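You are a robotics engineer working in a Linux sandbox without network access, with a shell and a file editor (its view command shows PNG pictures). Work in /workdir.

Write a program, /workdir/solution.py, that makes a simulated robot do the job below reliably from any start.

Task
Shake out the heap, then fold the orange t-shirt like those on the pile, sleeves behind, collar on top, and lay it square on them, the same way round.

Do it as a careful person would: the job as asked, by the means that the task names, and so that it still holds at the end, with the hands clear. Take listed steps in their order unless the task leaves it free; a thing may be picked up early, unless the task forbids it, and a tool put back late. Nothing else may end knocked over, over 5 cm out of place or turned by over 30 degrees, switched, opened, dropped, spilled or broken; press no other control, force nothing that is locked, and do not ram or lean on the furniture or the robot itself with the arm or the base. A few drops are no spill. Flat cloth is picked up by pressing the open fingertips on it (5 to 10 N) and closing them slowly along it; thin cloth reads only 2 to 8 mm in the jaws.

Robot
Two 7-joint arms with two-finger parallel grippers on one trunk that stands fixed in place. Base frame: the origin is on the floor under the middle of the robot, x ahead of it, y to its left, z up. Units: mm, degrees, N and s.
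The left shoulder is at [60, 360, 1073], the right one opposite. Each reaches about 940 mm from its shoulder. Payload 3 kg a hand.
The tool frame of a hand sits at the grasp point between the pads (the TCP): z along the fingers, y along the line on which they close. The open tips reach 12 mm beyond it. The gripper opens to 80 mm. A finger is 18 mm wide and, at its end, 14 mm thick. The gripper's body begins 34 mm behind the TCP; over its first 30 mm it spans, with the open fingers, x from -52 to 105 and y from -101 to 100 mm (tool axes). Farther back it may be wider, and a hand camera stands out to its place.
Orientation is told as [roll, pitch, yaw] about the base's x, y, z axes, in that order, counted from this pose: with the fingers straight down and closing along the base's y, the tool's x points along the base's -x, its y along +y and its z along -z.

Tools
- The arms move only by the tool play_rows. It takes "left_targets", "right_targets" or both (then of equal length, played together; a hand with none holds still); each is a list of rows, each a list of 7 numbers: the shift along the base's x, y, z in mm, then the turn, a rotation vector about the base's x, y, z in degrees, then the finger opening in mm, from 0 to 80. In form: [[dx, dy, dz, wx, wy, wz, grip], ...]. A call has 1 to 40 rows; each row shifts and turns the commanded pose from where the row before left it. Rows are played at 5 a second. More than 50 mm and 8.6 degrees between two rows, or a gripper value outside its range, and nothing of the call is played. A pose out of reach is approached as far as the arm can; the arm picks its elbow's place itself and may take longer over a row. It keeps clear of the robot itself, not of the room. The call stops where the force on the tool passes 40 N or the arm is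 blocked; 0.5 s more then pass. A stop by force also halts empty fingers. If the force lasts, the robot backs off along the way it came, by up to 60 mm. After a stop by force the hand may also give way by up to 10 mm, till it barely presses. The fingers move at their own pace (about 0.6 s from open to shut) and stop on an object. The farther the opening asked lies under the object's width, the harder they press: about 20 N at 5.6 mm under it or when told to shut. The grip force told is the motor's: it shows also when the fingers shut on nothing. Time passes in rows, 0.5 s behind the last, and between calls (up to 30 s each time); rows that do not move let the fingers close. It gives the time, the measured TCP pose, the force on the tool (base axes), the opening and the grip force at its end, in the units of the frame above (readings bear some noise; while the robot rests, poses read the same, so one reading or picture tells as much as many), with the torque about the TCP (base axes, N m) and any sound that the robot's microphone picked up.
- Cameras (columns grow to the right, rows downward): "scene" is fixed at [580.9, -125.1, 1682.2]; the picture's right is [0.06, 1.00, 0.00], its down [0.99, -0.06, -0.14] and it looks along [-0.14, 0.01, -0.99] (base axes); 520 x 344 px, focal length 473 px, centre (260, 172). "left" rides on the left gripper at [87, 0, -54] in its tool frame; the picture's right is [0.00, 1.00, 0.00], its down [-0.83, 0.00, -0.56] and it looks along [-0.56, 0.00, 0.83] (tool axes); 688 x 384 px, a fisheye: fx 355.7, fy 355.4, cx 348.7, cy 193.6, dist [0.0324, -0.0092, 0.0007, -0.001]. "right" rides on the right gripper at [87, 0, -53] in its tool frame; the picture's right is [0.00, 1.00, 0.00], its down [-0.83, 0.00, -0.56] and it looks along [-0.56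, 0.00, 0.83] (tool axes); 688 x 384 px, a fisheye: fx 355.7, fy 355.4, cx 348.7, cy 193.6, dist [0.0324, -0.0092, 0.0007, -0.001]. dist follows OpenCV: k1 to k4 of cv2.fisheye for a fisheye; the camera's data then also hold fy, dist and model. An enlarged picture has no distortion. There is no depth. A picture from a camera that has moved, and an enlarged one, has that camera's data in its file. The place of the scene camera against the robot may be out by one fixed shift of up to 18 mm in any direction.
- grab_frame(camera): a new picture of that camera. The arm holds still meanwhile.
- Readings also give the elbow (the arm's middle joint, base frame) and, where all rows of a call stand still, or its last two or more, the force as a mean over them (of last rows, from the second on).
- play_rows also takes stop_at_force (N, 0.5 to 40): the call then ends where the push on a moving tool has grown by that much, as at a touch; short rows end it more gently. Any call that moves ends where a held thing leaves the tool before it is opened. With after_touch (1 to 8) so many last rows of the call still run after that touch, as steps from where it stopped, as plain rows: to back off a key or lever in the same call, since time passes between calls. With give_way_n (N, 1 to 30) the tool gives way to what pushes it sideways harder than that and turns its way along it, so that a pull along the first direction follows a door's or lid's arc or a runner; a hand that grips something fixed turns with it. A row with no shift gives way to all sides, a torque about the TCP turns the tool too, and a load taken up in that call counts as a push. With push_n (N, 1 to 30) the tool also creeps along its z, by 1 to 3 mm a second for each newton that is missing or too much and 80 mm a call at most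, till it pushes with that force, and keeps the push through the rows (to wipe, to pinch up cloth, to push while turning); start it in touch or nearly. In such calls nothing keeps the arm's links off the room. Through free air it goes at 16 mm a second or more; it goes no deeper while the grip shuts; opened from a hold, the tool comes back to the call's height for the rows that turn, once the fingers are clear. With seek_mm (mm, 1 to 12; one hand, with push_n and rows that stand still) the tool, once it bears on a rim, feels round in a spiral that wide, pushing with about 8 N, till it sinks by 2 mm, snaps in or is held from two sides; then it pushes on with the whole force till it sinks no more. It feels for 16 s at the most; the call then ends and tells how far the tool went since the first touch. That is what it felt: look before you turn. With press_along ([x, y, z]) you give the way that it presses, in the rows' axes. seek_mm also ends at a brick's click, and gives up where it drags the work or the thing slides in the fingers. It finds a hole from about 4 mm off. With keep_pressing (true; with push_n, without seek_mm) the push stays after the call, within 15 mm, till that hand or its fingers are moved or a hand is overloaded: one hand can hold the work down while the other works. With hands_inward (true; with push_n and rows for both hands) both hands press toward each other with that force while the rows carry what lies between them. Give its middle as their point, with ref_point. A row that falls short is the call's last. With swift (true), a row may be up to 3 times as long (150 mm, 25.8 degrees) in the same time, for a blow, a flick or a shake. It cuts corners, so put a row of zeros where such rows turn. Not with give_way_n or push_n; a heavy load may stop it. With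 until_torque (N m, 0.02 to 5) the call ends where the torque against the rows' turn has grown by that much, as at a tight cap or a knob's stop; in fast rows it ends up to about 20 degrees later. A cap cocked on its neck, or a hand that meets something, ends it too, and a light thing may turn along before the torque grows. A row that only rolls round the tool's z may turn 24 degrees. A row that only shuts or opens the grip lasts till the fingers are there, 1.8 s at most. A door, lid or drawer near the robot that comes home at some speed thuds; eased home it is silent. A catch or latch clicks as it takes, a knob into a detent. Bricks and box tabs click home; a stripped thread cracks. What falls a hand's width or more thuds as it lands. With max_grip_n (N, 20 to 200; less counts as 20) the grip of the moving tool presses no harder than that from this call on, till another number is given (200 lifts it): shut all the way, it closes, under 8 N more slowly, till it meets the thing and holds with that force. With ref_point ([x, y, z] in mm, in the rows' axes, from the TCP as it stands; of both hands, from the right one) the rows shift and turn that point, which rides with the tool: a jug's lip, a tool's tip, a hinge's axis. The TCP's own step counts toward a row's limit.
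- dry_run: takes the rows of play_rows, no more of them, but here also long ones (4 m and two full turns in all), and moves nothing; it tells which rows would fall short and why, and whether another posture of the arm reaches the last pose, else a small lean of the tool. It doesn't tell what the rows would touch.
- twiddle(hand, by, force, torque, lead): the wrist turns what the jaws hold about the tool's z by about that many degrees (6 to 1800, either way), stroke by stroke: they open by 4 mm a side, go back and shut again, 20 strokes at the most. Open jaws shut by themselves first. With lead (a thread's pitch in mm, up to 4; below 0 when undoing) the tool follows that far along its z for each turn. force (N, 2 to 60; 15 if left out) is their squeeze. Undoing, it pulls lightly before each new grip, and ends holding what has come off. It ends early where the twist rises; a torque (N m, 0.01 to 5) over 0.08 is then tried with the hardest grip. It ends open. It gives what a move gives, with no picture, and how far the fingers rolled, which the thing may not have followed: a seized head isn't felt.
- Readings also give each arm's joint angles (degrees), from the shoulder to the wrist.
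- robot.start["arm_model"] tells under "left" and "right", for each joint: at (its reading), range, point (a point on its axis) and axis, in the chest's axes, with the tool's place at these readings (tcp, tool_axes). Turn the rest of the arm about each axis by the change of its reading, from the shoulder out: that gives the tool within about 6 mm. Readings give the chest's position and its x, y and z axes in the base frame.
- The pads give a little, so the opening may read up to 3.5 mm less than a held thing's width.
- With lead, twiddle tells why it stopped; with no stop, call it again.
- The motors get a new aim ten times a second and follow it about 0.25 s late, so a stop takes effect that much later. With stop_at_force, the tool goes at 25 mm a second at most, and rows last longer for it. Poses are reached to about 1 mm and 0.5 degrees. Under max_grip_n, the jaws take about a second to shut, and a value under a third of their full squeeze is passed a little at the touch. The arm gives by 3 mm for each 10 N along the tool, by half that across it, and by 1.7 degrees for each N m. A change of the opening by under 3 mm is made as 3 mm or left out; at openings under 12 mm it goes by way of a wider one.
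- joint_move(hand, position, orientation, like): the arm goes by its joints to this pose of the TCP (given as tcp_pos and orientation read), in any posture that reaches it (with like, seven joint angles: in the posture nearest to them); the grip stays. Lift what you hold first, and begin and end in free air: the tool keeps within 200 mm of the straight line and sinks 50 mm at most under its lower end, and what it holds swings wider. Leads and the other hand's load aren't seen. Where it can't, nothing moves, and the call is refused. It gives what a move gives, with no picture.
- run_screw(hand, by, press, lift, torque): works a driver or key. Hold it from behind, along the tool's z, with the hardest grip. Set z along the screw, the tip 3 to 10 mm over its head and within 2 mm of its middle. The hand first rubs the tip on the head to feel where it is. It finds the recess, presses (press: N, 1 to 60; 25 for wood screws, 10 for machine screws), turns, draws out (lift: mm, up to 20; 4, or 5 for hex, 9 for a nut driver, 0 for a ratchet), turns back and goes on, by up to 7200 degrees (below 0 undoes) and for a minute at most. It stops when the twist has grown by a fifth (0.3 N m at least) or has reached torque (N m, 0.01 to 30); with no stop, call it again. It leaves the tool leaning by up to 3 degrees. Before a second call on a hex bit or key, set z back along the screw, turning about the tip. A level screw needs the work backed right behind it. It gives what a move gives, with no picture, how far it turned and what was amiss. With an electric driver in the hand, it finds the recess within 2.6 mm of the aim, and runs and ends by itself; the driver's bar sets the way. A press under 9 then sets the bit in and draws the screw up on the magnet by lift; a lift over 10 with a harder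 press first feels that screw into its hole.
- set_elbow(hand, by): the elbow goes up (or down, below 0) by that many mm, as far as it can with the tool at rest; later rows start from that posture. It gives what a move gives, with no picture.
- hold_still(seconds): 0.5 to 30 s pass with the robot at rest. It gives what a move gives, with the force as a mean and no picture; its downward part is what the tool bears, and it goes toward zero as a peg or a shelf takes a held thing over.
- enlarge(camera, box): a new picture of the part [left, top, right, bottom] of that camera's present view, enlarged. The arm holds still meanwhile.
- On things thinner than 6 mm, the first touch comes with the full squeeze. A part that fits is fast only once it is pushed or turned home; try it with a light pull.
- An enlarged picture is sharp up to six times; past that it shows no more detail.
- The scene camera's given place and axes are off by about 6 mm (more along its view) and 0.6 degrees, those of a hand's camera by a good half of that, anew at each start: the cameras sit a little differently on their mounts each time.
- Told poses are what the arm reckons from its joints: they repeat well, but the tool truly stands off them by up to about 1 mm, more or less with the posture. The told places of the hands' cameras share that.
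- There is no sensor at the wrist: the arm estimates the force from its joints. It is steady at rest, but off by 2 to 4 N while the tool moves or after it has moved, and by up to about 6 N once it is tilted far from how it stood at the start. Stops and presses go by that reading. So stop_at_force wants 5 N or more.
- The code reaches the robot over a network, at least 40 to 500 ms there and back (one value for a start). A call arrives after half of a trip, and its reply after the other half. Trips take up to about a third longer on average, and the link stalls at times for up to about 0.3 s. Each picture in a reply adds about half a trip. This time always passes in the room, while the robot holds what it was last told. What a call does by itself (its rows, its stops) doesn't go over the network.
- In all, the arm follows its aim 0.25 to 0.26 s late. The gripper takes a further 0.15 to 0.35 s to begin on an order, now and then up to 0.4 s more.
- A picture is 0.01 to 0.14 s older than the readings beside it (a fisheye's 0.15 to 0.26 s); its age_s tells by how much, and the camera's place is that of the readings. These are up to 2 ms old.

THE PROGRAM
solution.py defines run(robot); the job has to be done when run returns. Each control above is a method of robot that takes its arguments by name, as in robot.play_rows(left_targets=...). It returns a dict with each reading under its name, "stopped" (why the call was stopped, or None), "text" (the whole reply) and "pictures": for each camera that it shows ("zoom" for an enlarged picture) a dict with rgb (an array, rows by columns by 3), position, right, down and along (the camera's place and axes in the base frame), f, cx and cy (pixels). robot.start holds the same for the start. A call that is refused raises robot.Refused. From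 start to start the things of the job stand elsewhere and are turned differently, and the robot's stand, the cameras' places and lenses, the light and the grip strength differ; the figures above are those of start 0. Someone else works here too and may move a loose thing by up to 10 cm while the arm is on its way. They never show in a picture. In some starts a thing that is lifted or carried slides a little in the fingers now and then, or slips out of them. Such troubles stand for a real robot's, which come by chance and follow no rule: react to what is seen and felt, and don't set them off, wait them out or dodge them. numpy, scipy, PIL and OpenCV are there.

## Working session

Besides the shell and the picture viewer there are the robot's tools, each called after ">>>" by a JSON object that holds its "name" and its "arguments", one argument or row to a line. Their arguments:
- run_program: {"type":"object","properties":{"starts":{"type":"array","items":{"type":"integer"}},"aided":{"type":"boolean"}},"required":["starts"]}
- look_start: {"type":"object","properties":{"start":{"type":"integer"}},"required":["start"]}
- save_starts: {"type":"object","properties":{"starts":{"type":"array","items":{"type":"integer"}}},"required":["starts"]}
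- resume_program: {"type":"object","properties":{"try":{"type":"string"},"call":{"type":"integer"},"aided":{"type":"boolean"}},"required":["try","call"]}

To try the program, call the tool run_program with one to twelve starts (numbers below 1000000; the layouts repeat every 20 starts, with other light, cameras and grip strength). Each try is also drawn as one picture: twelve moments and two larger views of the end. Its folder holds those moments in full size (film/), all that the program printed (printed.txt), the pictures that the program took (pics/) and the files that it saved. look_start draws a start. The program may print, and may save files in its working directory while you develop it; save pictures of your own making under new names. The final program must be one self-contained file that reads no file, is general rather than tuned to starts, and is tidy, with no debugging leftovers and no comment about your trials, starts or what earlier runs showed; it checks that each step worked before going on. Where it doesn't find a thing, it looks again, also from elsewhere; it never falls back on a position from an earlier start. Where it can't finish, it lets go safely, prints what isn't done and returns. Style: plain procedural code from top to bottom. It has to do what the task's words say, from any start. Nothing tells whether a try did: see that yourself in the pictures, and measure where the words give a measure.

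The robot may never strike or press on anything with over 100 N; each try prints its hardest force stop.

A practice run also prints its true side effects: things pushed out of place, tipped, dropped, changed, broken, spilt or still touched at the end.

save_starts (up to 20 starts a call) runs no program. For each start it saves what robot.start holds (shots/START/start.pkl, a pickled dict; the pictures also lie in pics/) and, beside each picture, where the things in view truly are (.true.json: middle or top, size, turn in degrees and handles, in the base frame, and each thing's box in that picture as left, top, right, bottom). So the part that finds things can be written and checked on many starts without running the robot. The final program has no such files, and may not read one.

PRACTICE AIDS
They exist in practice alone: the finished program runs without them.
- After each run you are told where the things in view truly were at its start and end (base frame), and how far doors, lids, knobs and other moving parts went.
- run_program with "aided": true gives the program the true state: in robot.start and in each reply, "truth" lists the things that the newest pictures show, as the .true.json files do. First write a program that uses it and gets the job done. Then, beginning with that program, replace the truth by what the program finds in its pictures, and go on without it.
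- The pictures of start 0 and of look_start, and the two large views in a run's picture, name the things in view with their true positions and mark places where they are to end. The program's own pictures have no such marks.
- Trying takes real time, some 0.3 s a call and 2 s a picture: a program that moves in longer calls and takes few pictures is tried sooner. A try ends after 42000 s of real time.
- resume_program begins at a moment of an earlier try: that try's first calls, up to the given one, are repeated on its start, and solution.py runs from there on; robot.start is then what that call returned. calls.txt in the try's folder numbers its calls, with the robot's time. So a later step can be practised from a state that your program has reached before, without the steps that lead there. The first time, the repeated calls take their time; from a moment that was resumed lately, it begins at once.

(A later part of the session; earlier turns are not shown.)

View /workdir/pics/all_scene.png

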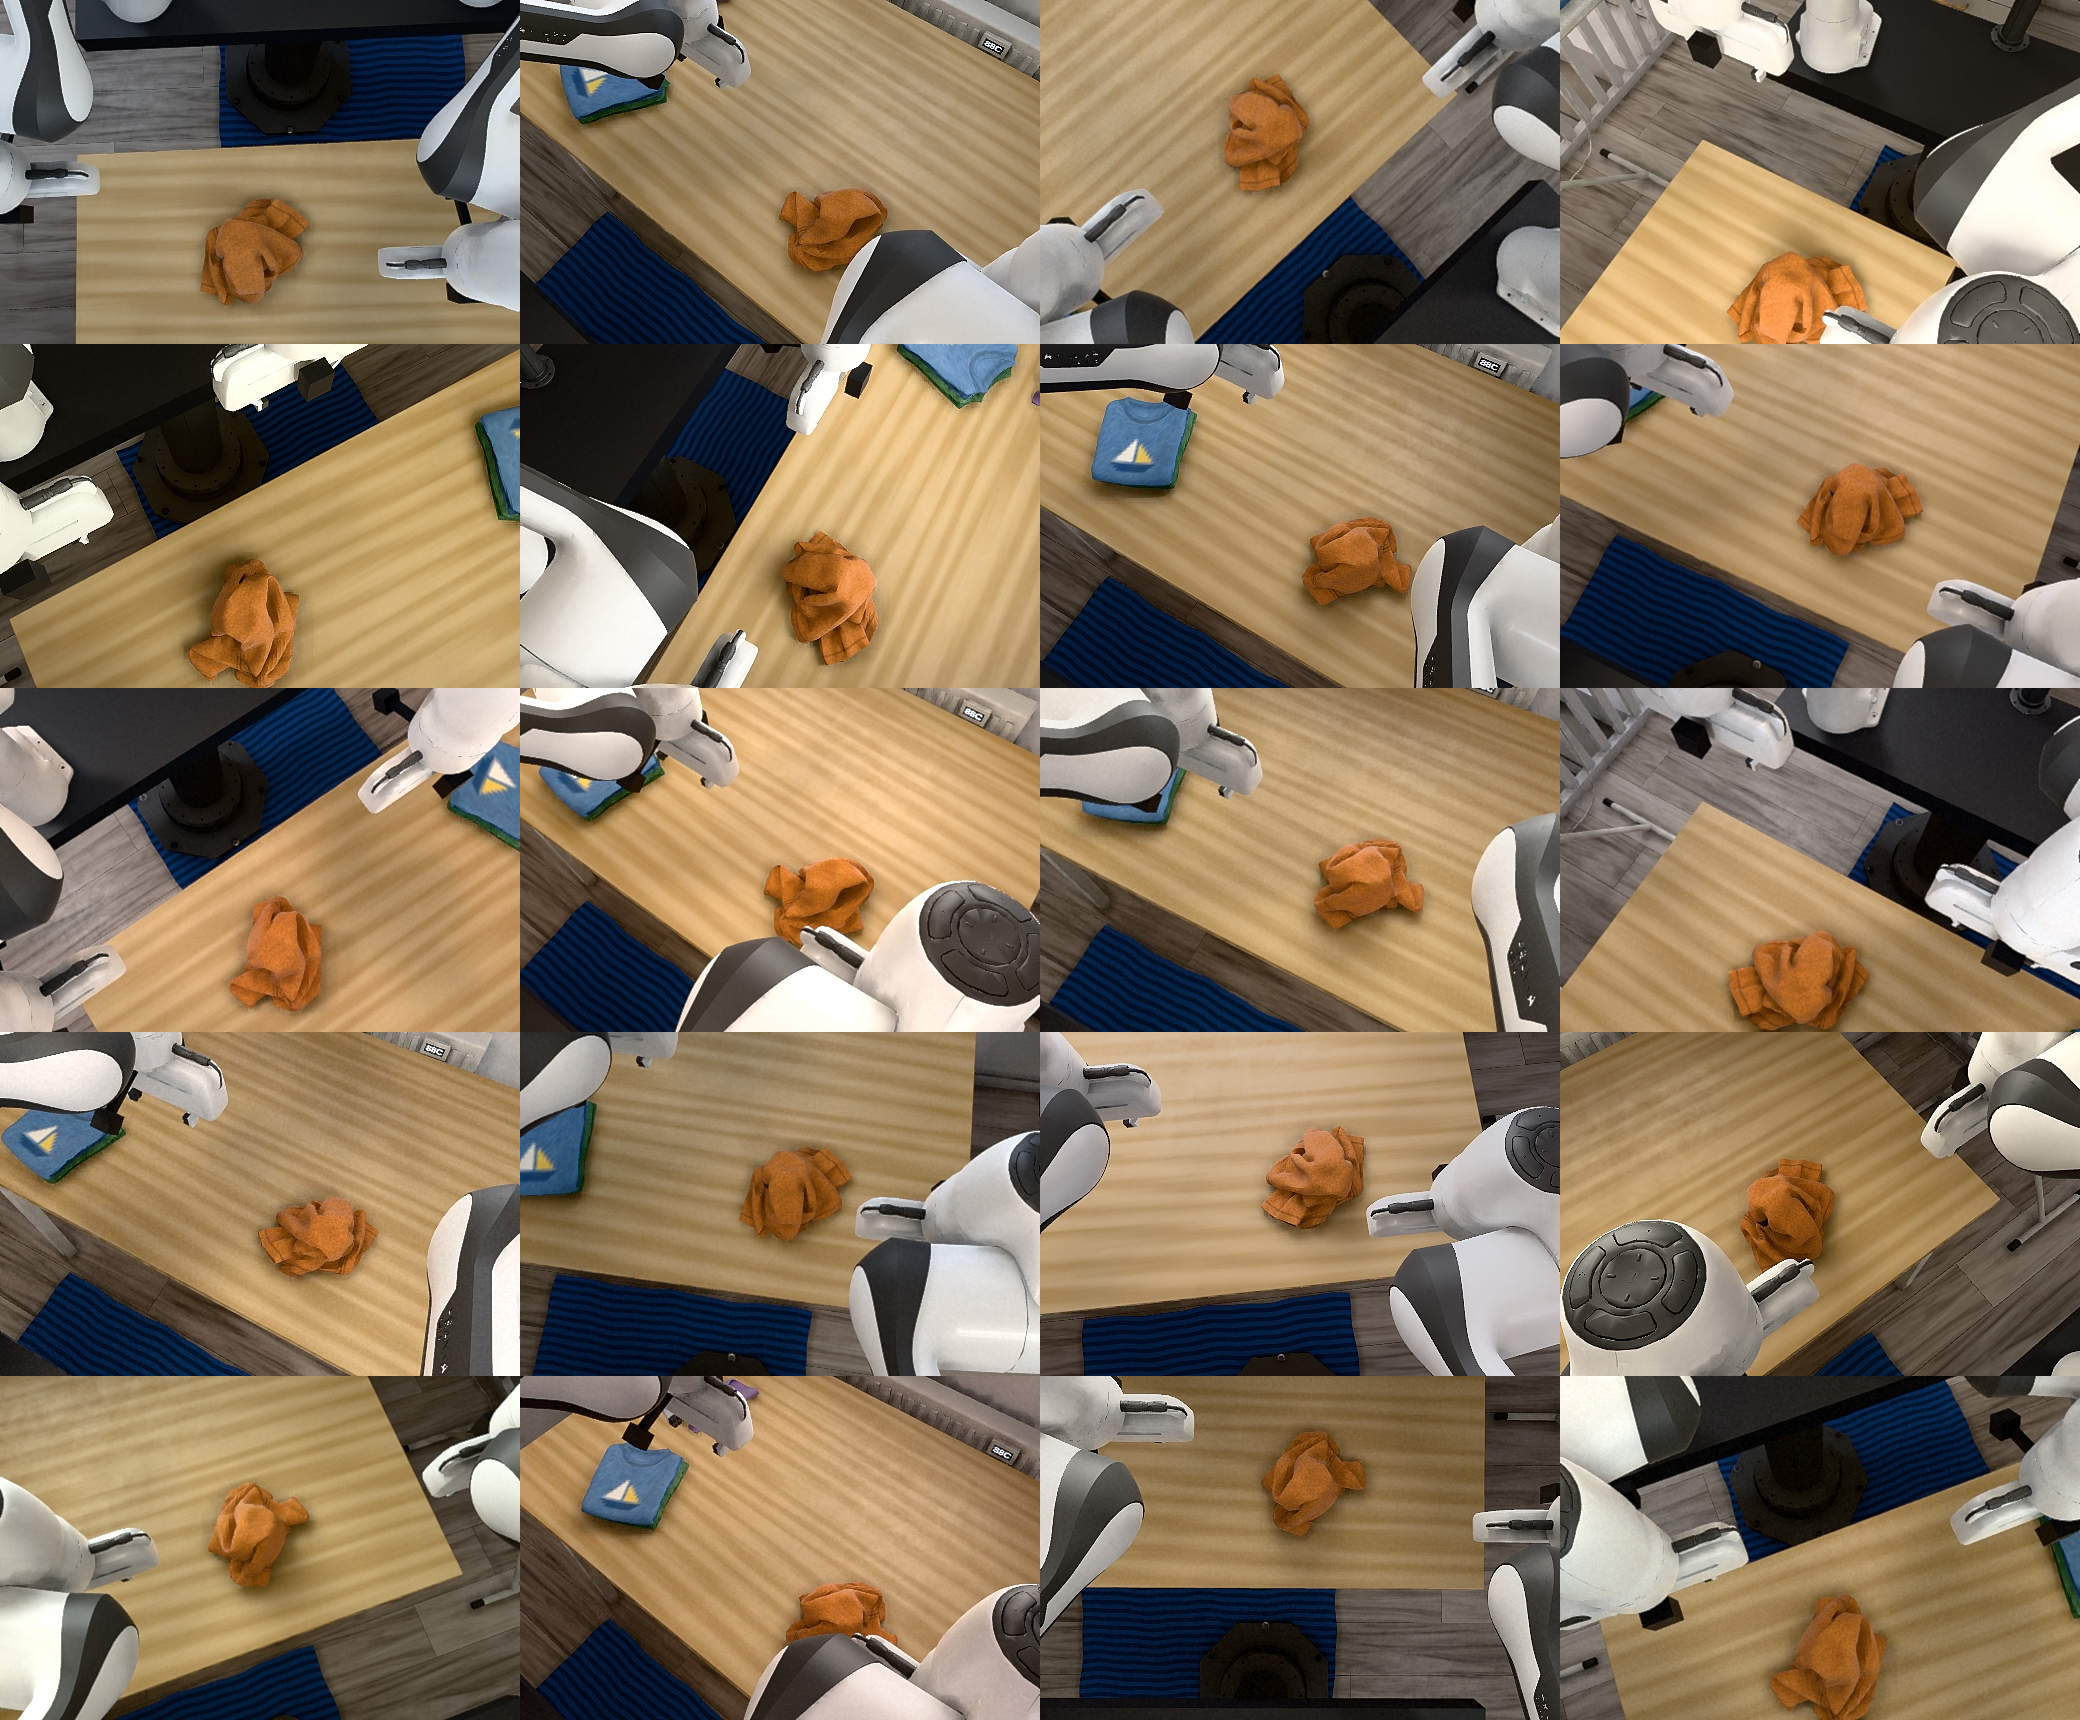

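View /workdir/pics/all_left.png

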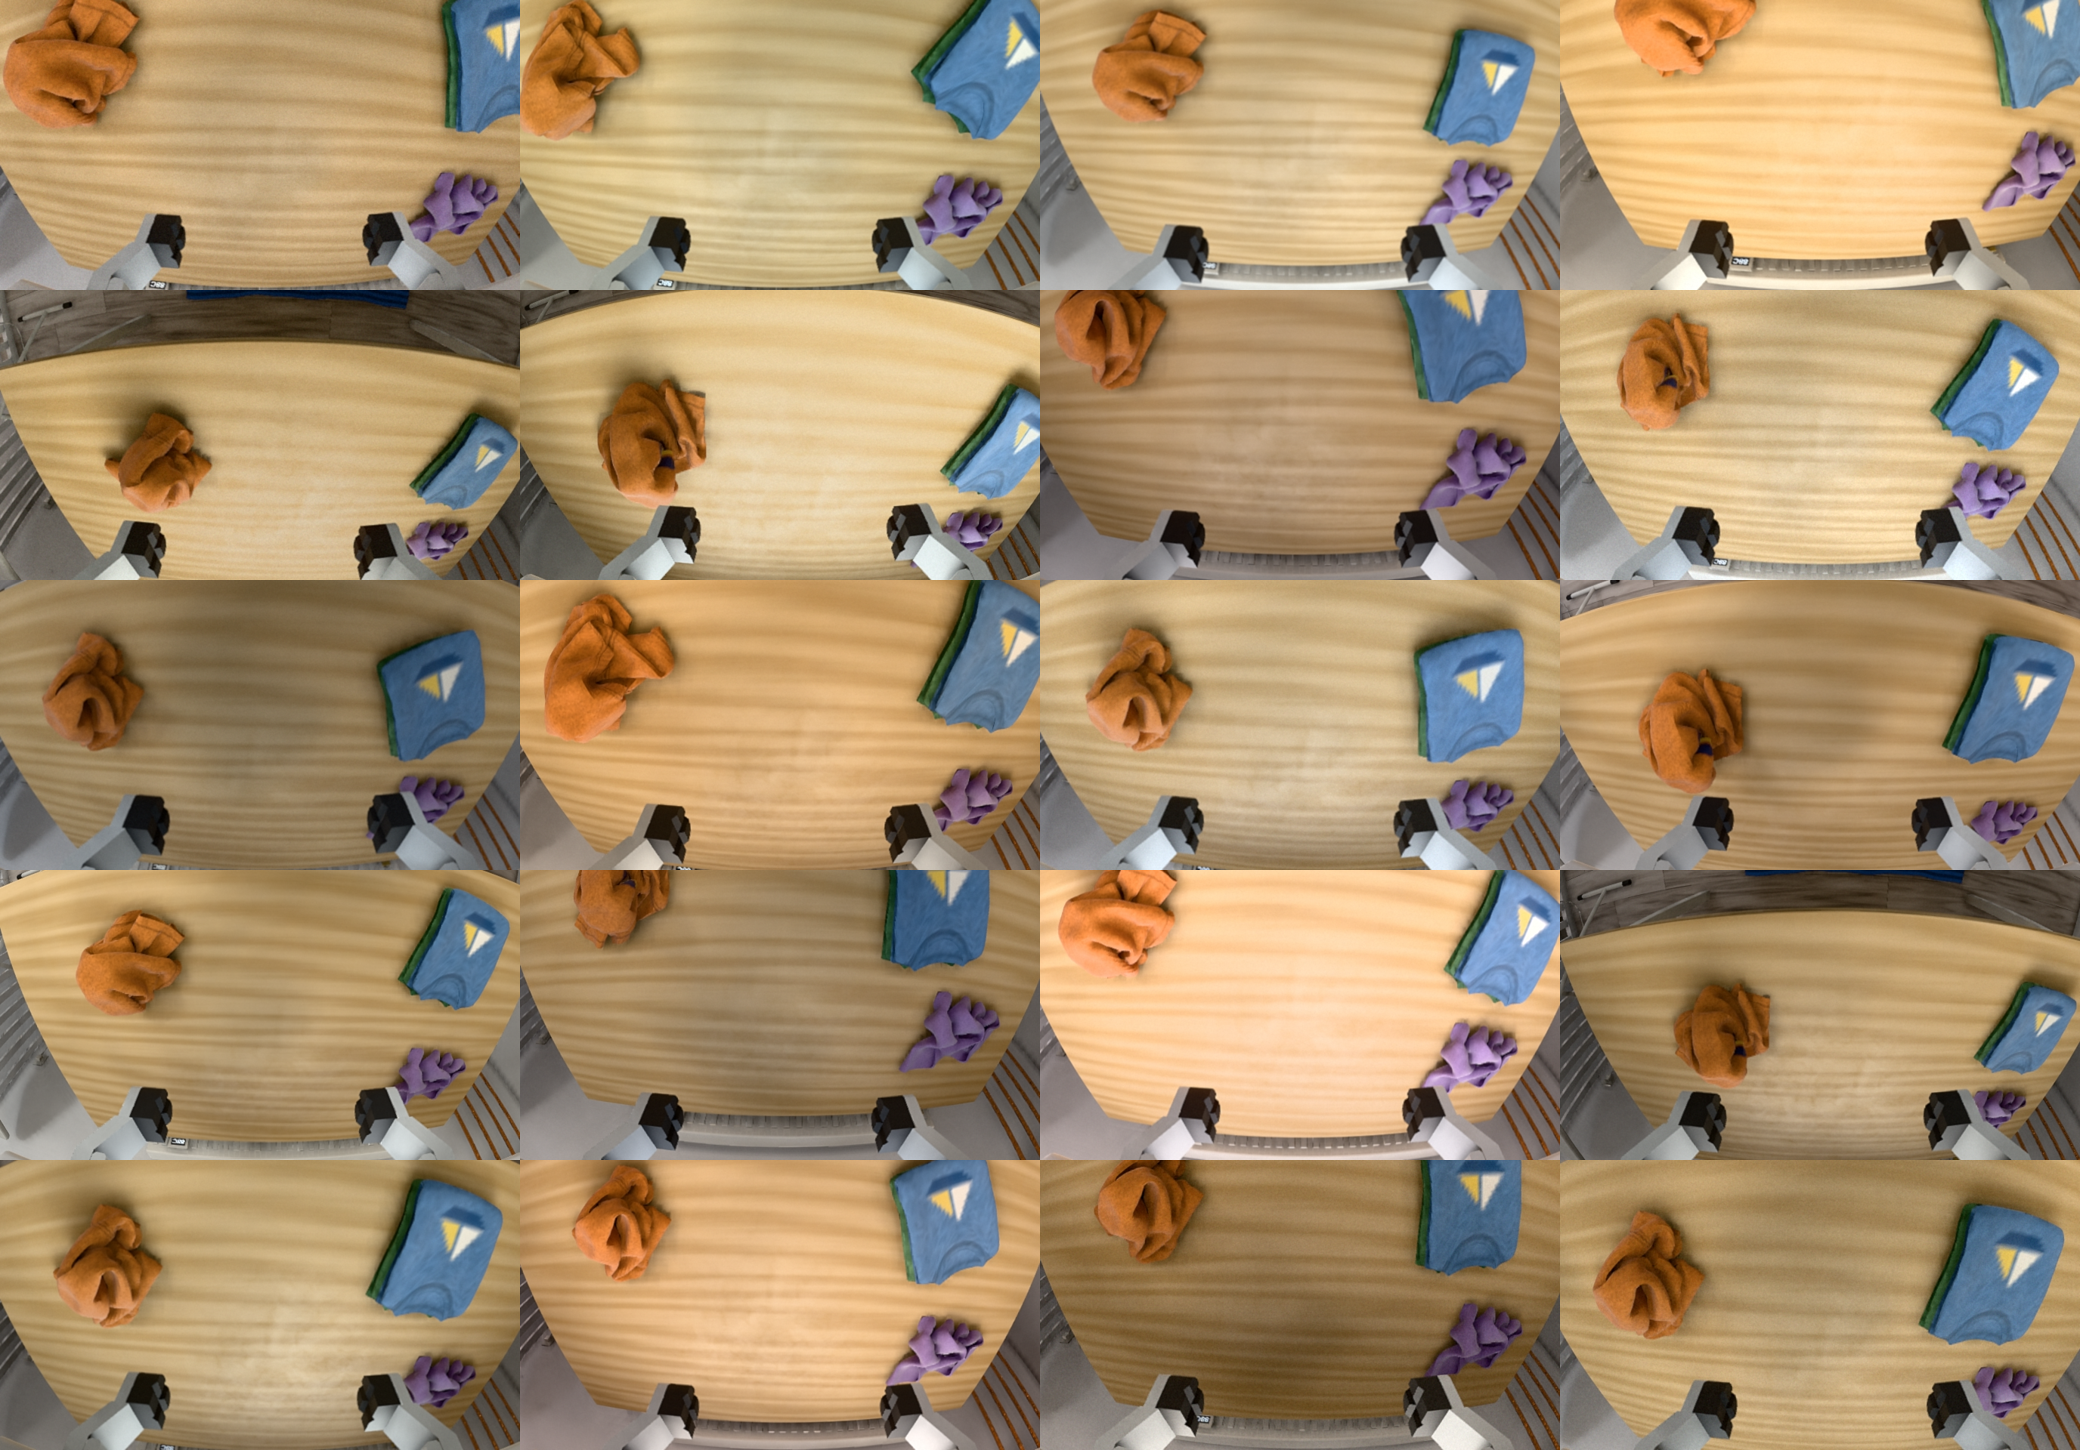

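View /workdir/pics/all_right.png

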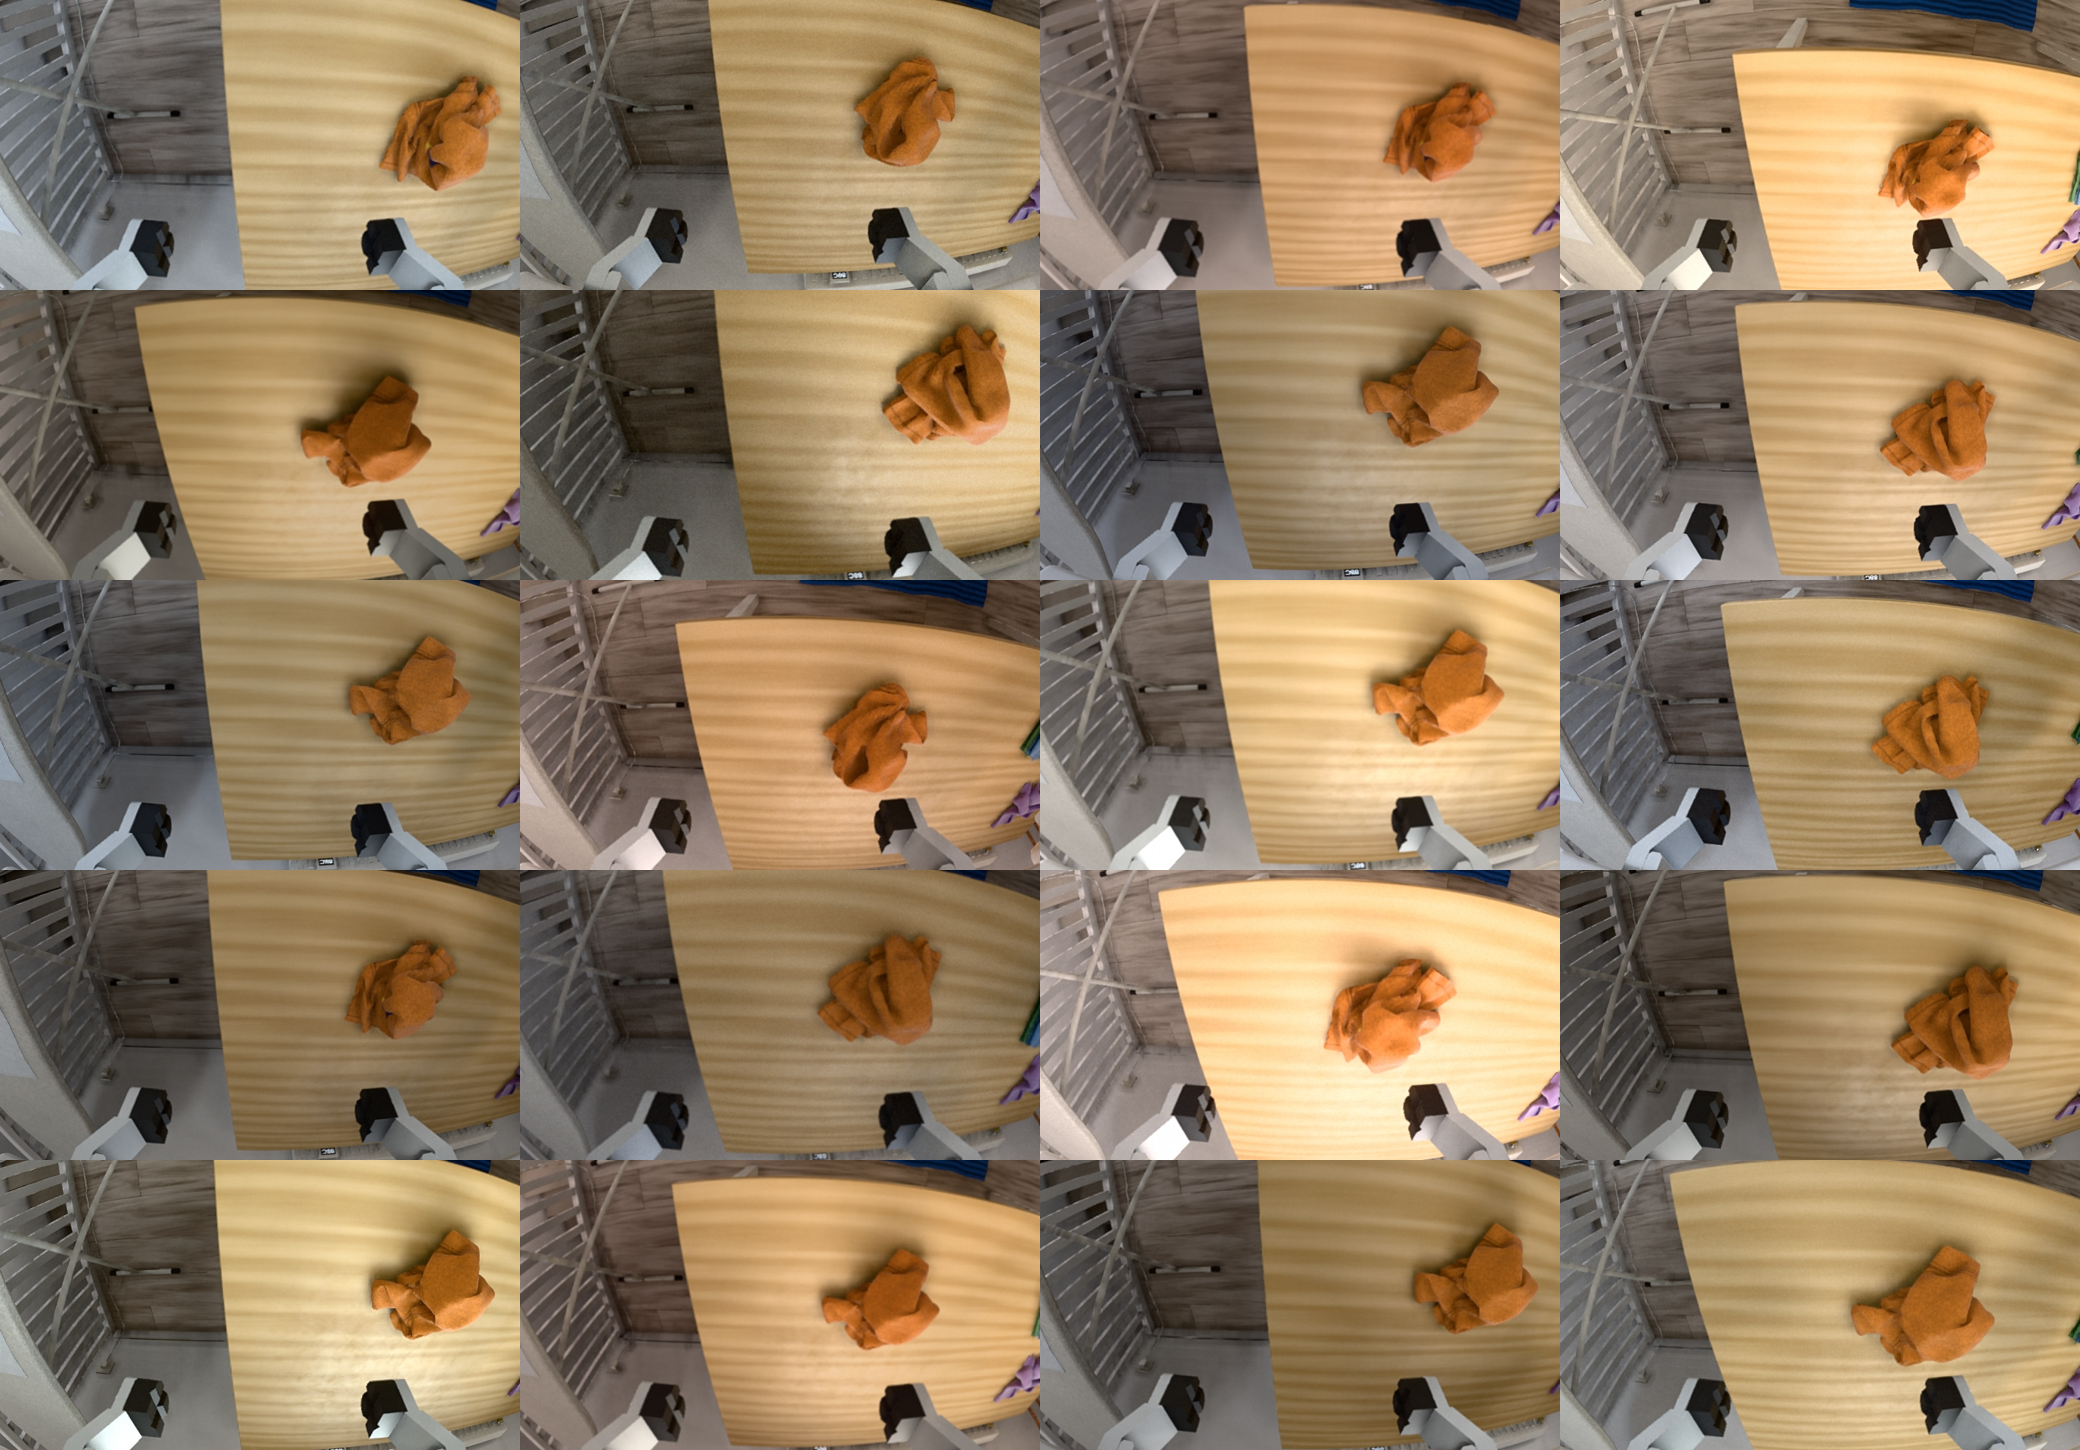

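```bash
cd /workdir; python3 -c "
import pickle,numpy as np,json
for i in range(20):
    s=pickle.load(open(f'shots/{i}/start.pkl','rb'))
    th={}
    for c in ('scene','left','right'):
        for t in json.load(open(f'shots/{i}/pics/000_{c}.true.json'))['things']:
            t.pop('box',None); th[(t['name'],t['centre'][2])]=t
    p=s['pictures']['scene']
    print(i,'cam',p['position'],p['along'].round(2),p['f'],'L',s['left_tcp_pos'],'R',s['right_tcp_pos'],s['chest position'])
    for t in th.values():
        if 'size' in t: print('    ',t)
        else: print('    ',t['centre'],t['own_corners'],t['neck'],t['top_z'],t['lies_open'])
"; python3 -c "
import numpy,scipy,cv2,PIL;print(numpy.__version__,scipy.__version__,cv2.__version__,PIL.__version__)
import pkgutil;print([m.name for m in pkgutil.iter_modules() if 'site-packages' in str(m.module_finder)])"; lscpu | head -30; df -h /workdir
```

```text
0 cam [ 580.9 -125.1 1682.2] [-0.14  0.01 -0.99] 472.6 L [626.8, 122.5, 1006.1] R [503.6, -436.8, 1016.3] [0.1, 0.3, 1072.9]
     [612.0, -149.0, 772.0] [[691.0, -145.0, 741.0], [619.0, -154.0, 741.0], [563.0, -51.0, 741.0], [667.0, -226.0, 741.0]] [528.0, -127.0, 745.0] 851.0 0.2
     {'name': 'folded t-shirt', 'centre': [594.0, 464.0, 771.0], 'size': [189.0, 229.0, 21.0], 'yaw': -66.0, 'tilt': 0, 'foot_top_z': [761.0, 782.0]}
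     {'name': 'folded t-shirt', 'centre': [606.0, 460.0, 750.0], 'size': [189.0, 229.0, 21.0], 'yaw': -69.0, 'tilt': 0, 'foot_top_z': [738.0, 762.0]}
1 cam [ 302.9 -261.9 1647.7] [ 0.35  0.27 -0.9 ] 472.6 L [617.8, 157.7, 1015.2] R [487.1, -376.4, 1113.5] [-0.0, -0.0, 1072.9]
     [615.0, -153.0, 775.0] [[608.0, -197.0, 741.0], [588.0, -147.0, 742.0], [606.0, -37.0, 741.0], [673.0, -193.0, 741.0]] [616.0, -124.0, 797.0] 857.0 0.18
     {'name': 'folded t-shirt', 'centre': [597.0, 464.0, 771.0], 'size': [189.0, 229.0, 21.0], 'yaw': -119.0, 'tilt': 0, 'foot_top_z': [761.0, 782.0]}
     {'name': 'folded t-shirt', 'centre': [601.0, 456.0, 750.0], 'size': [189.0, 229.0, 21.0], 'yaw': -121.0, 'tilt': 0, 'foot_top_z': [738.0, 762.0]}
2 cam [ 462.5  -89.7 1689.3] [ 0.05 -0.05 -1.  ] 472.6 L [581.3, 116.0, 1105.3] R [458.5, -405.4, 1092.2] [0.0, -0.1, 1073.1]
     [612.0, -149.0, 772.0] [[691.0, -145.0, 741.0], [619.0, -154.0, 741.0], [563.0, -51.0, 741.0], [667.0, -226.0, 741.0]] [528.0, -127.0, 745.0] 851.0 0.2
3 cam [ 762.3  -15.1 1594.2] [-0.41 -0.22 -0.89] 472.6 L [678.8, 44.2, 1061.7] R [405.1, -354.6, 1059.2] [-0.1, -0.0, 1072.9]
     [612.0, -149.0, 772.0] [[691.0, -145.0, 741.0], [619.0, -154.0, 741.0], [563.0, -51.0, 741.0], [667.0, -226.0, 741.0]] [528.0, -127.0, 745.0] 851.0 0.2
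4 cam [ 661.5 -138.  1578.7] [-0.25  0.14 -0.96] 472.6 L [407.0, 54.9, 1050.7] R [458.4, -307.0, 1052.8] [0.2, -0.1, 1073.1]
     [615.0, -127.0, 775.0] [[622.0, -83.0, 741.0], [642.0, -133.0, 742.0], [624.0, -243.0, 741.0], [557.0, -87.0, 741.0]] [614.0, -157.0, 796.0] 857.0 0.18
5 cam [ 615.7 -310.9 1612.5] [-0.17  0.31 -0.94] 472.6 L [478.4, 77.6, 1002.7] R [558.3, -396.0, 1052.0] [0.0, -0.1, 1073.1]
     [618.0, -131.0, 772.0] [[539.0, -136.0, 741.0], [611.0, -127.0, 741.0], [667.0, -229.0, 741.0], [563.0, -54.0, 741.0]] [702.0, -153.0, 745.0] 851.0 0.21
6 cam [ 308.4 -188.4 1642.2] [ 0.36  0.21 -0.91] 472.6 L [664.0, 151.9, 1053.9] R [542.4, -338.3, 1064.2] [0.1, -0.2, 1073.0]
     [615.0, -127.0, 775.0] [[622.0, -83.0, 741.0], [642.0, -133.0, 742.0], [624.0, -243.0, 741.0], [557.0, -87.0, 741.0]] [614.0, -157.0, 796.0] 857.0 0.18
     {'name': 'folded t-shirt', 'centre': [630.0, 390.0, 771.0], 'size': [189.0, 229.0, 21.0], 'yaw': -65.0, 'tilt': 0, 'foot_top_z': [761.0, 782.0]}
     {'name': 'folded t-shirt', 'centre': [642.0, 386.0, 750.0], 'size': [189.0, 229.0, 21.0], 'yaw': -67.0, 'tilt': 0, 'foot_top_z': [738.0, 762.0]}
7 cam [ 349.3 -171.1 1647.5] [ 0.25  0.11 -0.96] 472.6 L [560.7, 141.4, 1084.1] R [447.0, -357.4, 1090.4] [-0.0, -0.1, 1073.1]
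     [618.0, -131.0, 772.0] [[539.0, -135.0, 741.0], [611.0, -126.0, 741.0], [667.0, -229.0, 741.0], [563.0, -54.0, 741.0]] [702.0, -153.0, 745.0] 851.0 0.21
8 cam [ 610.8 -177.5 1670.7] [-0.17  0.12 -0.98] 472.6 L [522.3, 151.0, 1047.4] R [514.2, -394.7, 1087.6] [-0.0, 0.1, 1073.0]
     [615.0, -127.0, 775.0] [[622.0, -83.0, 741.0], [642.0, -133.0, 742.0], [624.0, -243.0, 741.0], [557.0, -87.0, 741.0]] [614.0, -156.0, 796.0] 857.0 0.18
     {'name': 'folded t-shirt', 'centre': [625.0, 437.0, 771.0], 'size': [189.0, 229.0, 21.0], 'yaw': -63.0, 'tilt': 0, 'foot_top_z': [761.0, 782.0]}
     {'name': 'folded t-shirt', 'centre': [637.0, 431.0, 750.0], 'size': [189.0, 229.0, 21.0], 'yaw': -65.0, 'tilt': 0, 'foot_top_z': [738.0, 762.0]}
9 cam [ 296.1 -256.5 1599.3] [ 0.36  0.26 -0.9 ] 472.6 L [580.8, 108.5, 1012.6] R [412.1, -318.6, 1092.4] [-0.0, 0.3, 1073.0]
     [615.0, -153.0, 775.0] [[608.0, -197.0, 741.0], [588.0, -147.0, 742.0], [605.0, -38.0, 741.0], [673.0, -193.0, 741.0]] [616.0, -124.0, 797.0] 857.0 0.18
     {'name': 'folded t-shirt', 'centre': [593.0, 415.0, 771.0], 'size': [189.0, 229.0, 21.0], 'yaw': -99.0, 'tilt': 0, 'foot_top_z': [761.0, 782.0]}
     {'name': 'folded t-shirt', 'centre': [602.0, 400.0, 750.0], 'size': [189.0, 229.0, 21.0], 'yaw': -101.0, 'tilt': 0, 'foot_top_z': [738.0, 762.0]}
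10 cam [ 246.8 -175.7 1599.9] [ 0.39  0.2  -0.9 ] 472.6 L [533.5, 129.8, 1033.1] R [522.5, -357.7, 1067.8] [0.0, -0.0, 1072.9]
     [615.0, -127.0, 775.0] [[622.0, -83.0, 741.0], [642.0, -133.0, 742.0], [624.0, -243.0, 741.0], [557.0, -87.0, 741.0]] [614.0, -156.0, 796.0] 857.0 0.18
     {'name': 'folded t-shirt', 'centre': [621.0, 396.0, 771.0], 'size': [189.0, 229.0, 21.0], 'yaw': -69.0, 'tilt': 0, 'foot_top_z': [761.0, 782.0]}
     {'name': 'folded t-shirt', 'centre': [634.0, 394.0, 750.0], 'size': [189.0, 229.0, 21.0], 'yaw': -72.0, 'tilt': 0, 'foot_top_z': [738.0, 762.0]}
11 cam [ 704.2  -40.3 1586.5] [-0.33 -0.19 -0.93] 472.6 L [478.3, 81.1, 1011.3] R [441.1, -333.7, 1078.5] [-0.1, -0.0, 1073.1]
     [618.0, -131.0, 772.0] [[539.0, -135.0, 741.0], [611.0, -126.0, 741.0], [667.0, -229.0, 741.0], [563.0, -54.0, 741.0]] [702.0, -153.0, 745.0] 851.0 0.21
     {'name': 'folded t-shirt', 'centre': [563.0, 382.0, 771.0], 'size': [189.0, 229.0, 21.0], 'yaw': -92.0, 'tilt': 0, 'foot_top_z': [761.0, 782.0]}
     {'name': 'folded t-shirt', 'centre': [574.0, 372.0, 750.0], 'size': [189.0, 229.0, 21.0], 'yaw': -94.0, 'tilt': 0, 'foot_top_z': [738.0, 762.0]}
12 cam [ 222.  -212.5 1623.2] [ 0.41  0.22 -0.89] 472.6 L [525.8, 98.0, 1111.7] R [481.0, -406.4, 1101.3] [-0.2, 0.1, 1073.1]
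     [612.0, -149.0, 772.0] [[691.0, -145.0, 741.0], [619.0, -154.0, 741.0], [563.0, -51.0, 741.0], [667.0, -226.0, 741.0]] [528.0, -127.0, 745.0] 851.0 0.2
13 cam [ 371.5 -123.8 1671.4] [ 0.21  0.03 -0.98] 472.6 L [677.9, 135.4, 1110.4] R [492.5, -309.6, 1090.5] [-0.1, -0.1, 1073.0]
     [618.0, -131.0, 772.0] [[539.0, -135.0, 741.0], [611.0, -126.0, 741.0], [667.0, -229.0, 741.0], [563.0, -54.0, 741.0]] [702.0, -153.0, 745.0] 851.0 0.21
     {'name': 'folded t-shirt', 'centre': [647.0, 392.0, 771.0], 'size': [189.0, 229.0, 21.0], 'yaw': -81.0, 'tilt': 0, 'foot_top_z': [761.0, 782.0]}
     {'name': 'folded t-shirt', 'centre': [660.0, 392.0, 750.0], 'size': [189.0, 229.0, 21.0], 'yaw': -83.0, 'tilt': 0, 'foot_top_z': [738.0, 762.0]}
14 cam [ 375.7 -106.8 1640.4] [ 0.21 -0.02 -0.98] 472.6 L [628.9, 152.1, 1067.0] R [456.0, -279.3, 1046.5] [0.1, -0.1, 1073.1]
     [612.0, -149.0, 772.0] [[691.0, -145.0, 741.0], [619.0, -154.0, 741.0], [563.0, -51.0, 741.0], [667.0, -226.0, 741.0]] [528.0, -127.0, 745.0] 851.0 0.2
15 cam [ 312.4   21.7 1584. ] [ 0.32 -0.23 -0.92] 472.6 L [406.8, 56.2, 1071.7] R [464.7, -361.1, 1034.2] [0.1, 0.1, 1073.1]
     [618.0, -131.0, 772.0] [[539.0, -135.0, 741.0], [611.0, -126.0, 741.0], [667.0, -229.0, 741.0], [563.0, -54.0, 741.0]] [702.0, -153.0, 745.0] 851.0 0.21
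16 cam [ 344.8  -48.9 1643.9] [ 0.26 -0.09 -0.96] 472.6 L [535.6, 118.3, 1041.6] R [498.0, -421.4, 1059.7] [0.1, -0.1, 1072.9]
     [615.0, -127.0, 775.0] [[622.0, -83.0, 741.0], [642.0, -133.0, 742.0], [624.0, -243.0, 741.0], [557.0, -87.0, 741.0]] [614.0, -157.0, 796.0] 857.0 0.18
     {'name': 'folded t-shirt', 'centre': [588.0, 393.0, 771.0], 'size': [189.0, 229.0, 21.0], 'yaw': -97.0, 'tilt': 0, 'foot_top_z': [761.0, 782.0]}
     {'name': 'folded t-shirt', 'centre': [597.0, 378.0, 750.0], 'size': [189.0, 229.0, 21.0], 'yaw': -100.0, 'tilt': 0, 'foot_top_z': [738.0, 762.0]}
17 cam [ 277.4 -257.5 1619.7] [ 0.4   0.32 -0.86] 472.6 L [596.3, 154.2, 1105.1] R [437.9, -316.7, 1098.3] [-0.0, -0.1, 1072.8]
     [615.0, -127.0, 775.0] [[622.0, -83.0, 741.0], [642.0, -133.0, 742.0], [624.0, -243.0, 741.0], [557.0, -87.0, 741.0]] [614.0, -157.0, 796.0] 857.0 0.18
     {'name': 'folded t-shirt', 'centre': [604.0, 434.0, 771.0], 'size': [189.0, 229.0, 21.0], 'yaw': -64.0, 'tilt': 0, 'foot_top_z': [761.0, 782.0]}
18 cam [ 494.4  -95.5 1708.5] [ 0.01 -0.01 -1.  ] 472.6 L [629.6, 117.3, 1095.5] R [513.5, -428.1, 1058.9] [-0.1, 0.1, 1072.9]
     [615.0, -127.0, 775.0] [[622.0, -83.0, 741.0], [642.0, -133.0, 742.0], [624.0, -243.0, 741.0], [557.0, -87.0, 741.0]] [614.0, -156.0, 796.0] 857.0 0.18
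     {'name': 'folded t-shirt', 'centre': [624.0, 391.0, 771.0], 'size': [189.0, 229.0, 21.0], 'yaw': -79.0, 'tilt': 0, 'foot_top_z': [761.0, 782.0]}
     {'name': 'folded t-shirt', 'centre': [637.0, 392.0, 750.0], 'size': [189.0, 229.0, 21.0], 'yaw': -81.0, 'tilt': 0, 'foot_top_z': [738.0, 762.0]}
19 cam [ 623.1 -150.5 1585.6] [-0.22  0.09 -0.97] 472.6 L [538.4, 138.6, 1008.2] R [472.5, -289.3, 1022.8] [0.0, -0.2, 1073.1]
     [615.0, -127.0, 775.0] [[622.0, -83.0, 741.0], [642.0, -133.0, 742.0], [624.0, -243.0, 741.0], [557.0, -87.0, 741.0]] [614.0, -157.0, 796.0] 857.0 0.18
     {'name': 'folded t-shirt', 'centre': [618.0, 387.0, 771.0], 'size': [189.0, 229.0, 21.0], 'yaw': -94.0, 'tilt': 0, 'foot_top_z': [761.0, 782.0]}
     {'name': 'folded t-shirt', 'centre': [628.0, 374.0, 750.0], 'size': [189.0, 229.0, 21.0], 'yaw': -96.0, 'tilt': 0, 'foot_top_z': [738.0, 762.0]}
2.3.5 1.16.1 4.12.0 12.3.0
['OpenGL', 'PIL', 'absl', 'etils', 'fsspec', 'glfw', 'importlib_resources', 'mujoco', 'numpy', 'scipy', 'typing_extensions', 'zipp']
Filesystem      Size  Used Avail Use% Mounted on
/dev/vda        252G  1.4G   80G   2% /bash: lscpu: command not found
```

```bash
mkdir -p /workdir/dev && cd /workdir/dev && cat > lib0.py <<'EOF'
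import time, pickle
import numpy as np
import cv2
from scipy.spatial.transform import Rotation as Rot, Slerp

R0 = np.diag([-1.0, 1.0, -1.0])
S = {}

def ori(roll=0, pitch=0, yaw=0):
    return Rot.from_euler('xyz', [roll, pitch, yaw], degrees=True).as_matrix() @ R0

def take(r):
    S['last'] = r
    for h in ('left', 'right'):
        if h + '_tcp_pos' in r:
            S[h] = (np.array(r[h + '_tcp_pos'], float), ori(*r[h + '_orientation']))
    return r

def begin(robot):
    S['robot'] = robot
    take(robot.start)
    S['grip'] = {h: (80.0 if robot.start[h + '_finger_gap'] > 70 else (0.0 if robot.start[h + '_finger_gap'] < 12 else robot.start[h + '_finger_gap'])) for h in ('left', 'right')}
    S['t0'] = time.time()
    S['n'] = 0

def brief(tag, r):
    t = [x for x in r.get('truth', []) if x['name'].startswith('small')]
    print('[%5.0fs real, clock %.1f] %s stopped=%s pics=%s' % (time.time() - S['t0'], r.get('clock', -1), tag, r['stopped'], list(r.get('pictures', {}))))
    for h in ('left', 'right'):
        if h + '_tcp_pos' in r:
            print('     ', h, r[h + '_tcp_pos'], r[h + '_orientation'], 'F', r[h + '_wrist_force'], 'gap', r[h + '_finger_gap'], r[h + '_grip_force'], 'J', r.get(h + '_joint angles'))
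    if t:
        print('      truth', {k: t[0].get(k) for k in ('own_corners', 'neck', 'lies_open', 'top_z')})

def path(left=None, right=None, step=45.0, turn=8.0, tag='', **kw):
    """left/right: lists of (pos, R, grip) with None for unchanged."""
    ways = {h: w for h, w in (('left', left), ('right', right)) if w}
    rows = {h: [] for h in ways}
    cur = {h: S[h] for h in ways}
    grip = dict(S['grip'])
    for k in range(max(len(w) for w in ways.values())):
        seg = {}
        n = 1
        for h, w in ways.items():
            p, R, g = (list(w[k]) + [None] * 3)[:3] if k < len(w) else (None, None, None)
            p = cur[h][0] if p is None else np.array(p, float)
            R = cur[h][1] if R is None else R
            d = p - cur[h][0]
            rv = Rot.from_matrix(R @ cur[h][1].T).as_rotvec(degrees=True)
            n = max(n, int(np.ceil(np.linalg.norm(d) / step)), int(np.ceil(np.linalg.norm(rv) / turn)))
            seg[h] = (d, rv)
            cur[h] = (p, R)
            if g is not None:
                grip[h] = g
        for h in ways:
            rows[h] += [list(map(float, [*(seg[h][0] / n), *(seg[h][1] / n), grip[h]]))] * n
    S['grip'] = grip
    return play(rows, tag, **kw)

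def play(rows, tag='', **kw):
    n = len(next(iter(rows.values())))
    for i in range(0, n, 40):
        r = take(S['robot'].play_rows(**{h + '_targets': v[i:i + 40] for h, v in rows.items()}, **kw))
        brief('%s (%d rows)' % (tag, n), r)
        if r['stopped']:
            break
    for h in rows:
        S['grip'][h] = rows[h][-1][6]
    return r

def snap(cam, name, box=None):
    r = S['robot'].enlarge(camera=cam, box=box) if box else S['robot'].grab_frame(camera=cam)
    p = r['pictures']['zoom' if box else cam]
    S['n'] += 1
    pickle.dump((p, r.get('truth')), open('%02d_%s.pkl' % (S['n'], name), 'wb'))
    cv2.imwrite('%02d_%s.png' % (S['n'], name), p['rgb'][..., ::-1])
    print('[%5.0fs real] snap %s %s' % (time.time() - S['t0'], name, p['rgb'].shape))
    return p
EOF
cat > e1.py <<'EOF'

def run(robot):
    begin(robot)
    print([m for m in dir(robot) if not m.startswith('_')])
    r = path(left=[([640, 420, 1150], ori(0, 34, 0))], right=[([560, -140, 1150], ori(0, 34, 0))], tag='look')
    print(r['text'])
    snap('left', 'pile')
    snap('right', 'heap')
    snap('right', 'heapzoom', [200, 50, 500, 330])
    snap('scene', 'scenezoom', [150, 150, 400, 340])
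    path(right=[([620, -145, 900], ori(0, 0, 0))], tag='above')
    r = path(right=[([620, -145, 790], None)], tag='down')
    print(r['text'])
    path(right=[(None, None, 0)], tag='close')
    r = path(right=[([620, -145, 1250], None)], left=[([560, 330, 1000], ori(0, 0, 0))], tag='lift')
    path(left=[([600, 280, 1050], ori(-56, 0, 0) @ Rot.from_euler('z', -90, degrees=True).as_matrix())], tag='side look')
    snap('left', 'hang')
    snap('scene', 'hang')
    rows = [[0, 0, -100, 0, 0, 0, 0], [0, 0, 100, 0, 0, 0, 0]] * 4
    play({'right': rows}, 'shake', swift=True)
    snap('left', 'hang')
EOF
cat lib0.py e1.py > ../solution.py
```

```text
(no output)
```

>>> {"name": "run_program", "arguments": {
  "starts": [0],
  "aided": true
}}

```text
start 0: the program ran to its end; ended at 22 s after 14 calls; force stops 0; side effects: kid tee is still touched; picture: runs/003_start0/film.png
truly, at the start (base frame, mm): small t-shirt middle [612.0, -149.0, 772.0], its own corners (two of the hem, then the upper outer ends) [[691.0, -145.0, 741.0], [619.0, -154.0, 741.0], [563.0, -51.0, 741.0], [667.0, -226.0, 741.0]], the middle of its top edge [528.0, -127.0, 745.0], 20% lying open; folded t-shirt middle [594.0, 464.0, 771.0], turned -66.0 degrees; folded t-shirt middle [606.0, 460.0, 750.0], turned -69.0 degrees
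truly, at the end (base frame, mm): small t-shirt middle [619.0, -150.0, 1180.0], its own corners (two of the hem, then the upper outer ends) [[661.0, -110.0, 1111.0], [641.0, -151.0, 1165.0], [548.0, -110.0, 1116.0], [701.0, -135.0, 1010.0]], the middle of its top edge [527.0, -152.0, 1130.0], 12% lying open; folded t-shirt middle [594.0, 464.0, 771.0], turned -66.0 degrees; folded t-shirt middle [606.0, 460.0, 750.0], turned -69.0 degrees
.9
right_grip_force: 0.1
right_joint angles: [11.4, 35.0, 9.3, 114.9, -11.0, 31.1, 28.3]
right_elbow: [299.9, -298.2, 1285.1]
right joints allow a turn about the tool's z of: [130.0, -270.0]
chest position: [-0.2, 0.4, 1072.9]
chest axes: [[1.0, 0.0, 0.0003], [0.0, 1.0, -0.0001], [-0.0003, 0.0001, 1.0]]
[   91s real, clock 11.4] close (1 rows) stopped=None pics=[]
      left [640.1, 420.3, 1150.2] [-0.1, 34.1, -0.1] F [-1.2, 0.2, -1.3] gap 79.9 0.0 J [-1.6, 32.9, -5.0, 58.1, -1.2, 123.0, -7.1]
      right [620.0, -145.4, 790.4] [-0.5, 0.0, 0.3] F [-1.3, 0.4, 0.1] gap 10.3 19.6 J [11.5, 34.9, 9.2, 115.0, -11.1, 31.1, 28.4]
      truth {'own_corners': [[695.0, -145.0, 741.0], [624.0, -142.0, 742.0], [571.0, -53.0, 741.0], [667.0, -226.0, 741.0]], 'neck': [527.0, -127.0, 745.0], 'lies_open': 0.19, 'top_z': 826.0}
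[  151s real, clock 14.4] lift (11 rows) stopped=None pics=[]
      left [559.8, 329.7, 999.0] [-0.1, 0.0, 0.2] F [-1.9, 0.6, 0.3] gap 79.9 0.0 J [4.3, -2.8, -0.9, 133.3, 0.0, 49.5, 3.6]
      right [620.3, -145.4, 1249.5] [-0.6, 0.1, 0.2] F [-0.1, -0.1, -1.0] gap 10.3 19.8 J [9.3, 8.9, 13.3, 81.1, -2.5, 90.6, 22.2]
      truth {'own_corners': [[672.0, -114.0, 1120.0], [639.0, -151.0, 1168.0], [552.0, -101.0, 1122.0], [705.0, -140.0, 1019.0]], 'neck': [522.0, -156.0, 1136.0], 'lies_open': 0.13, 'top_z': 1285.0}
[  215s real, clock 17.9] side look (13 rows) stopped=None pics=[]
      left [600.5, 280.1, 1050.4] [0.7, 56.1, 90.5] F [-1.2, 1.0, -1.9] gap 79.9 0.1 J [-2.6, 6.9, -5.3, 120.6, 58.4, 76.1, 54.4]
      right [620.1, -145.5, 1249.5] [-0.5, 0.0, 0.2] F [-0.7, 0.0, -0.3] gap 10.3 19.0 J [9.3, 8.8, 13.3, 81.2, -2.5, 90.4, 22.2]
      truth {'own_corners': [[673.0, -115.0, 1121.0], [639.0, -152.0, 1168.0], [551.0, -101.0, 1123.0], [705.0, -140.0, 1020.0]], 'neck': [521.0, -156.0, 1136.0], 'lies_open': 0.13, 'top_z': 1285.0}
[  225s real] snap hang (384, 688, 3)
[  233s real] snap hang (344, 520, 3)
[  282s real, clock 21.4] shake (8 rows) stopped=None pics=[]
      left [601.0, 280.9, 1049.5] [0.4, 56.0, 90.1] F [-0.6, 2.0, -1.0] gap 79.9 0.0 J [-2.6, 6.9, -5.4, 120.6, 58.4, 76.1, 54.0]
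      right [620.8, -146.5, 1250.9] [-0.2, -0.3, 0.2] F [0.0, -0.3, -3.6] gap 10.3 19.1 J [9.6, 8.4, 12.7, 81.5, -2.2, 90.1, 22.0]
      truth {'own_corners': [[653.0, -108.0, 1112.0], [639.0, -151.0, 1166.0], [558.0, -95.0, 1120.0], [703.0, -132.0, 1010.0]], 'neck': [529.0, -151.0, 1128.0], 'lies_open': 0.12, 'top_z': 1284.0}
[  289s real] snap hang (384, 688, 3)
```

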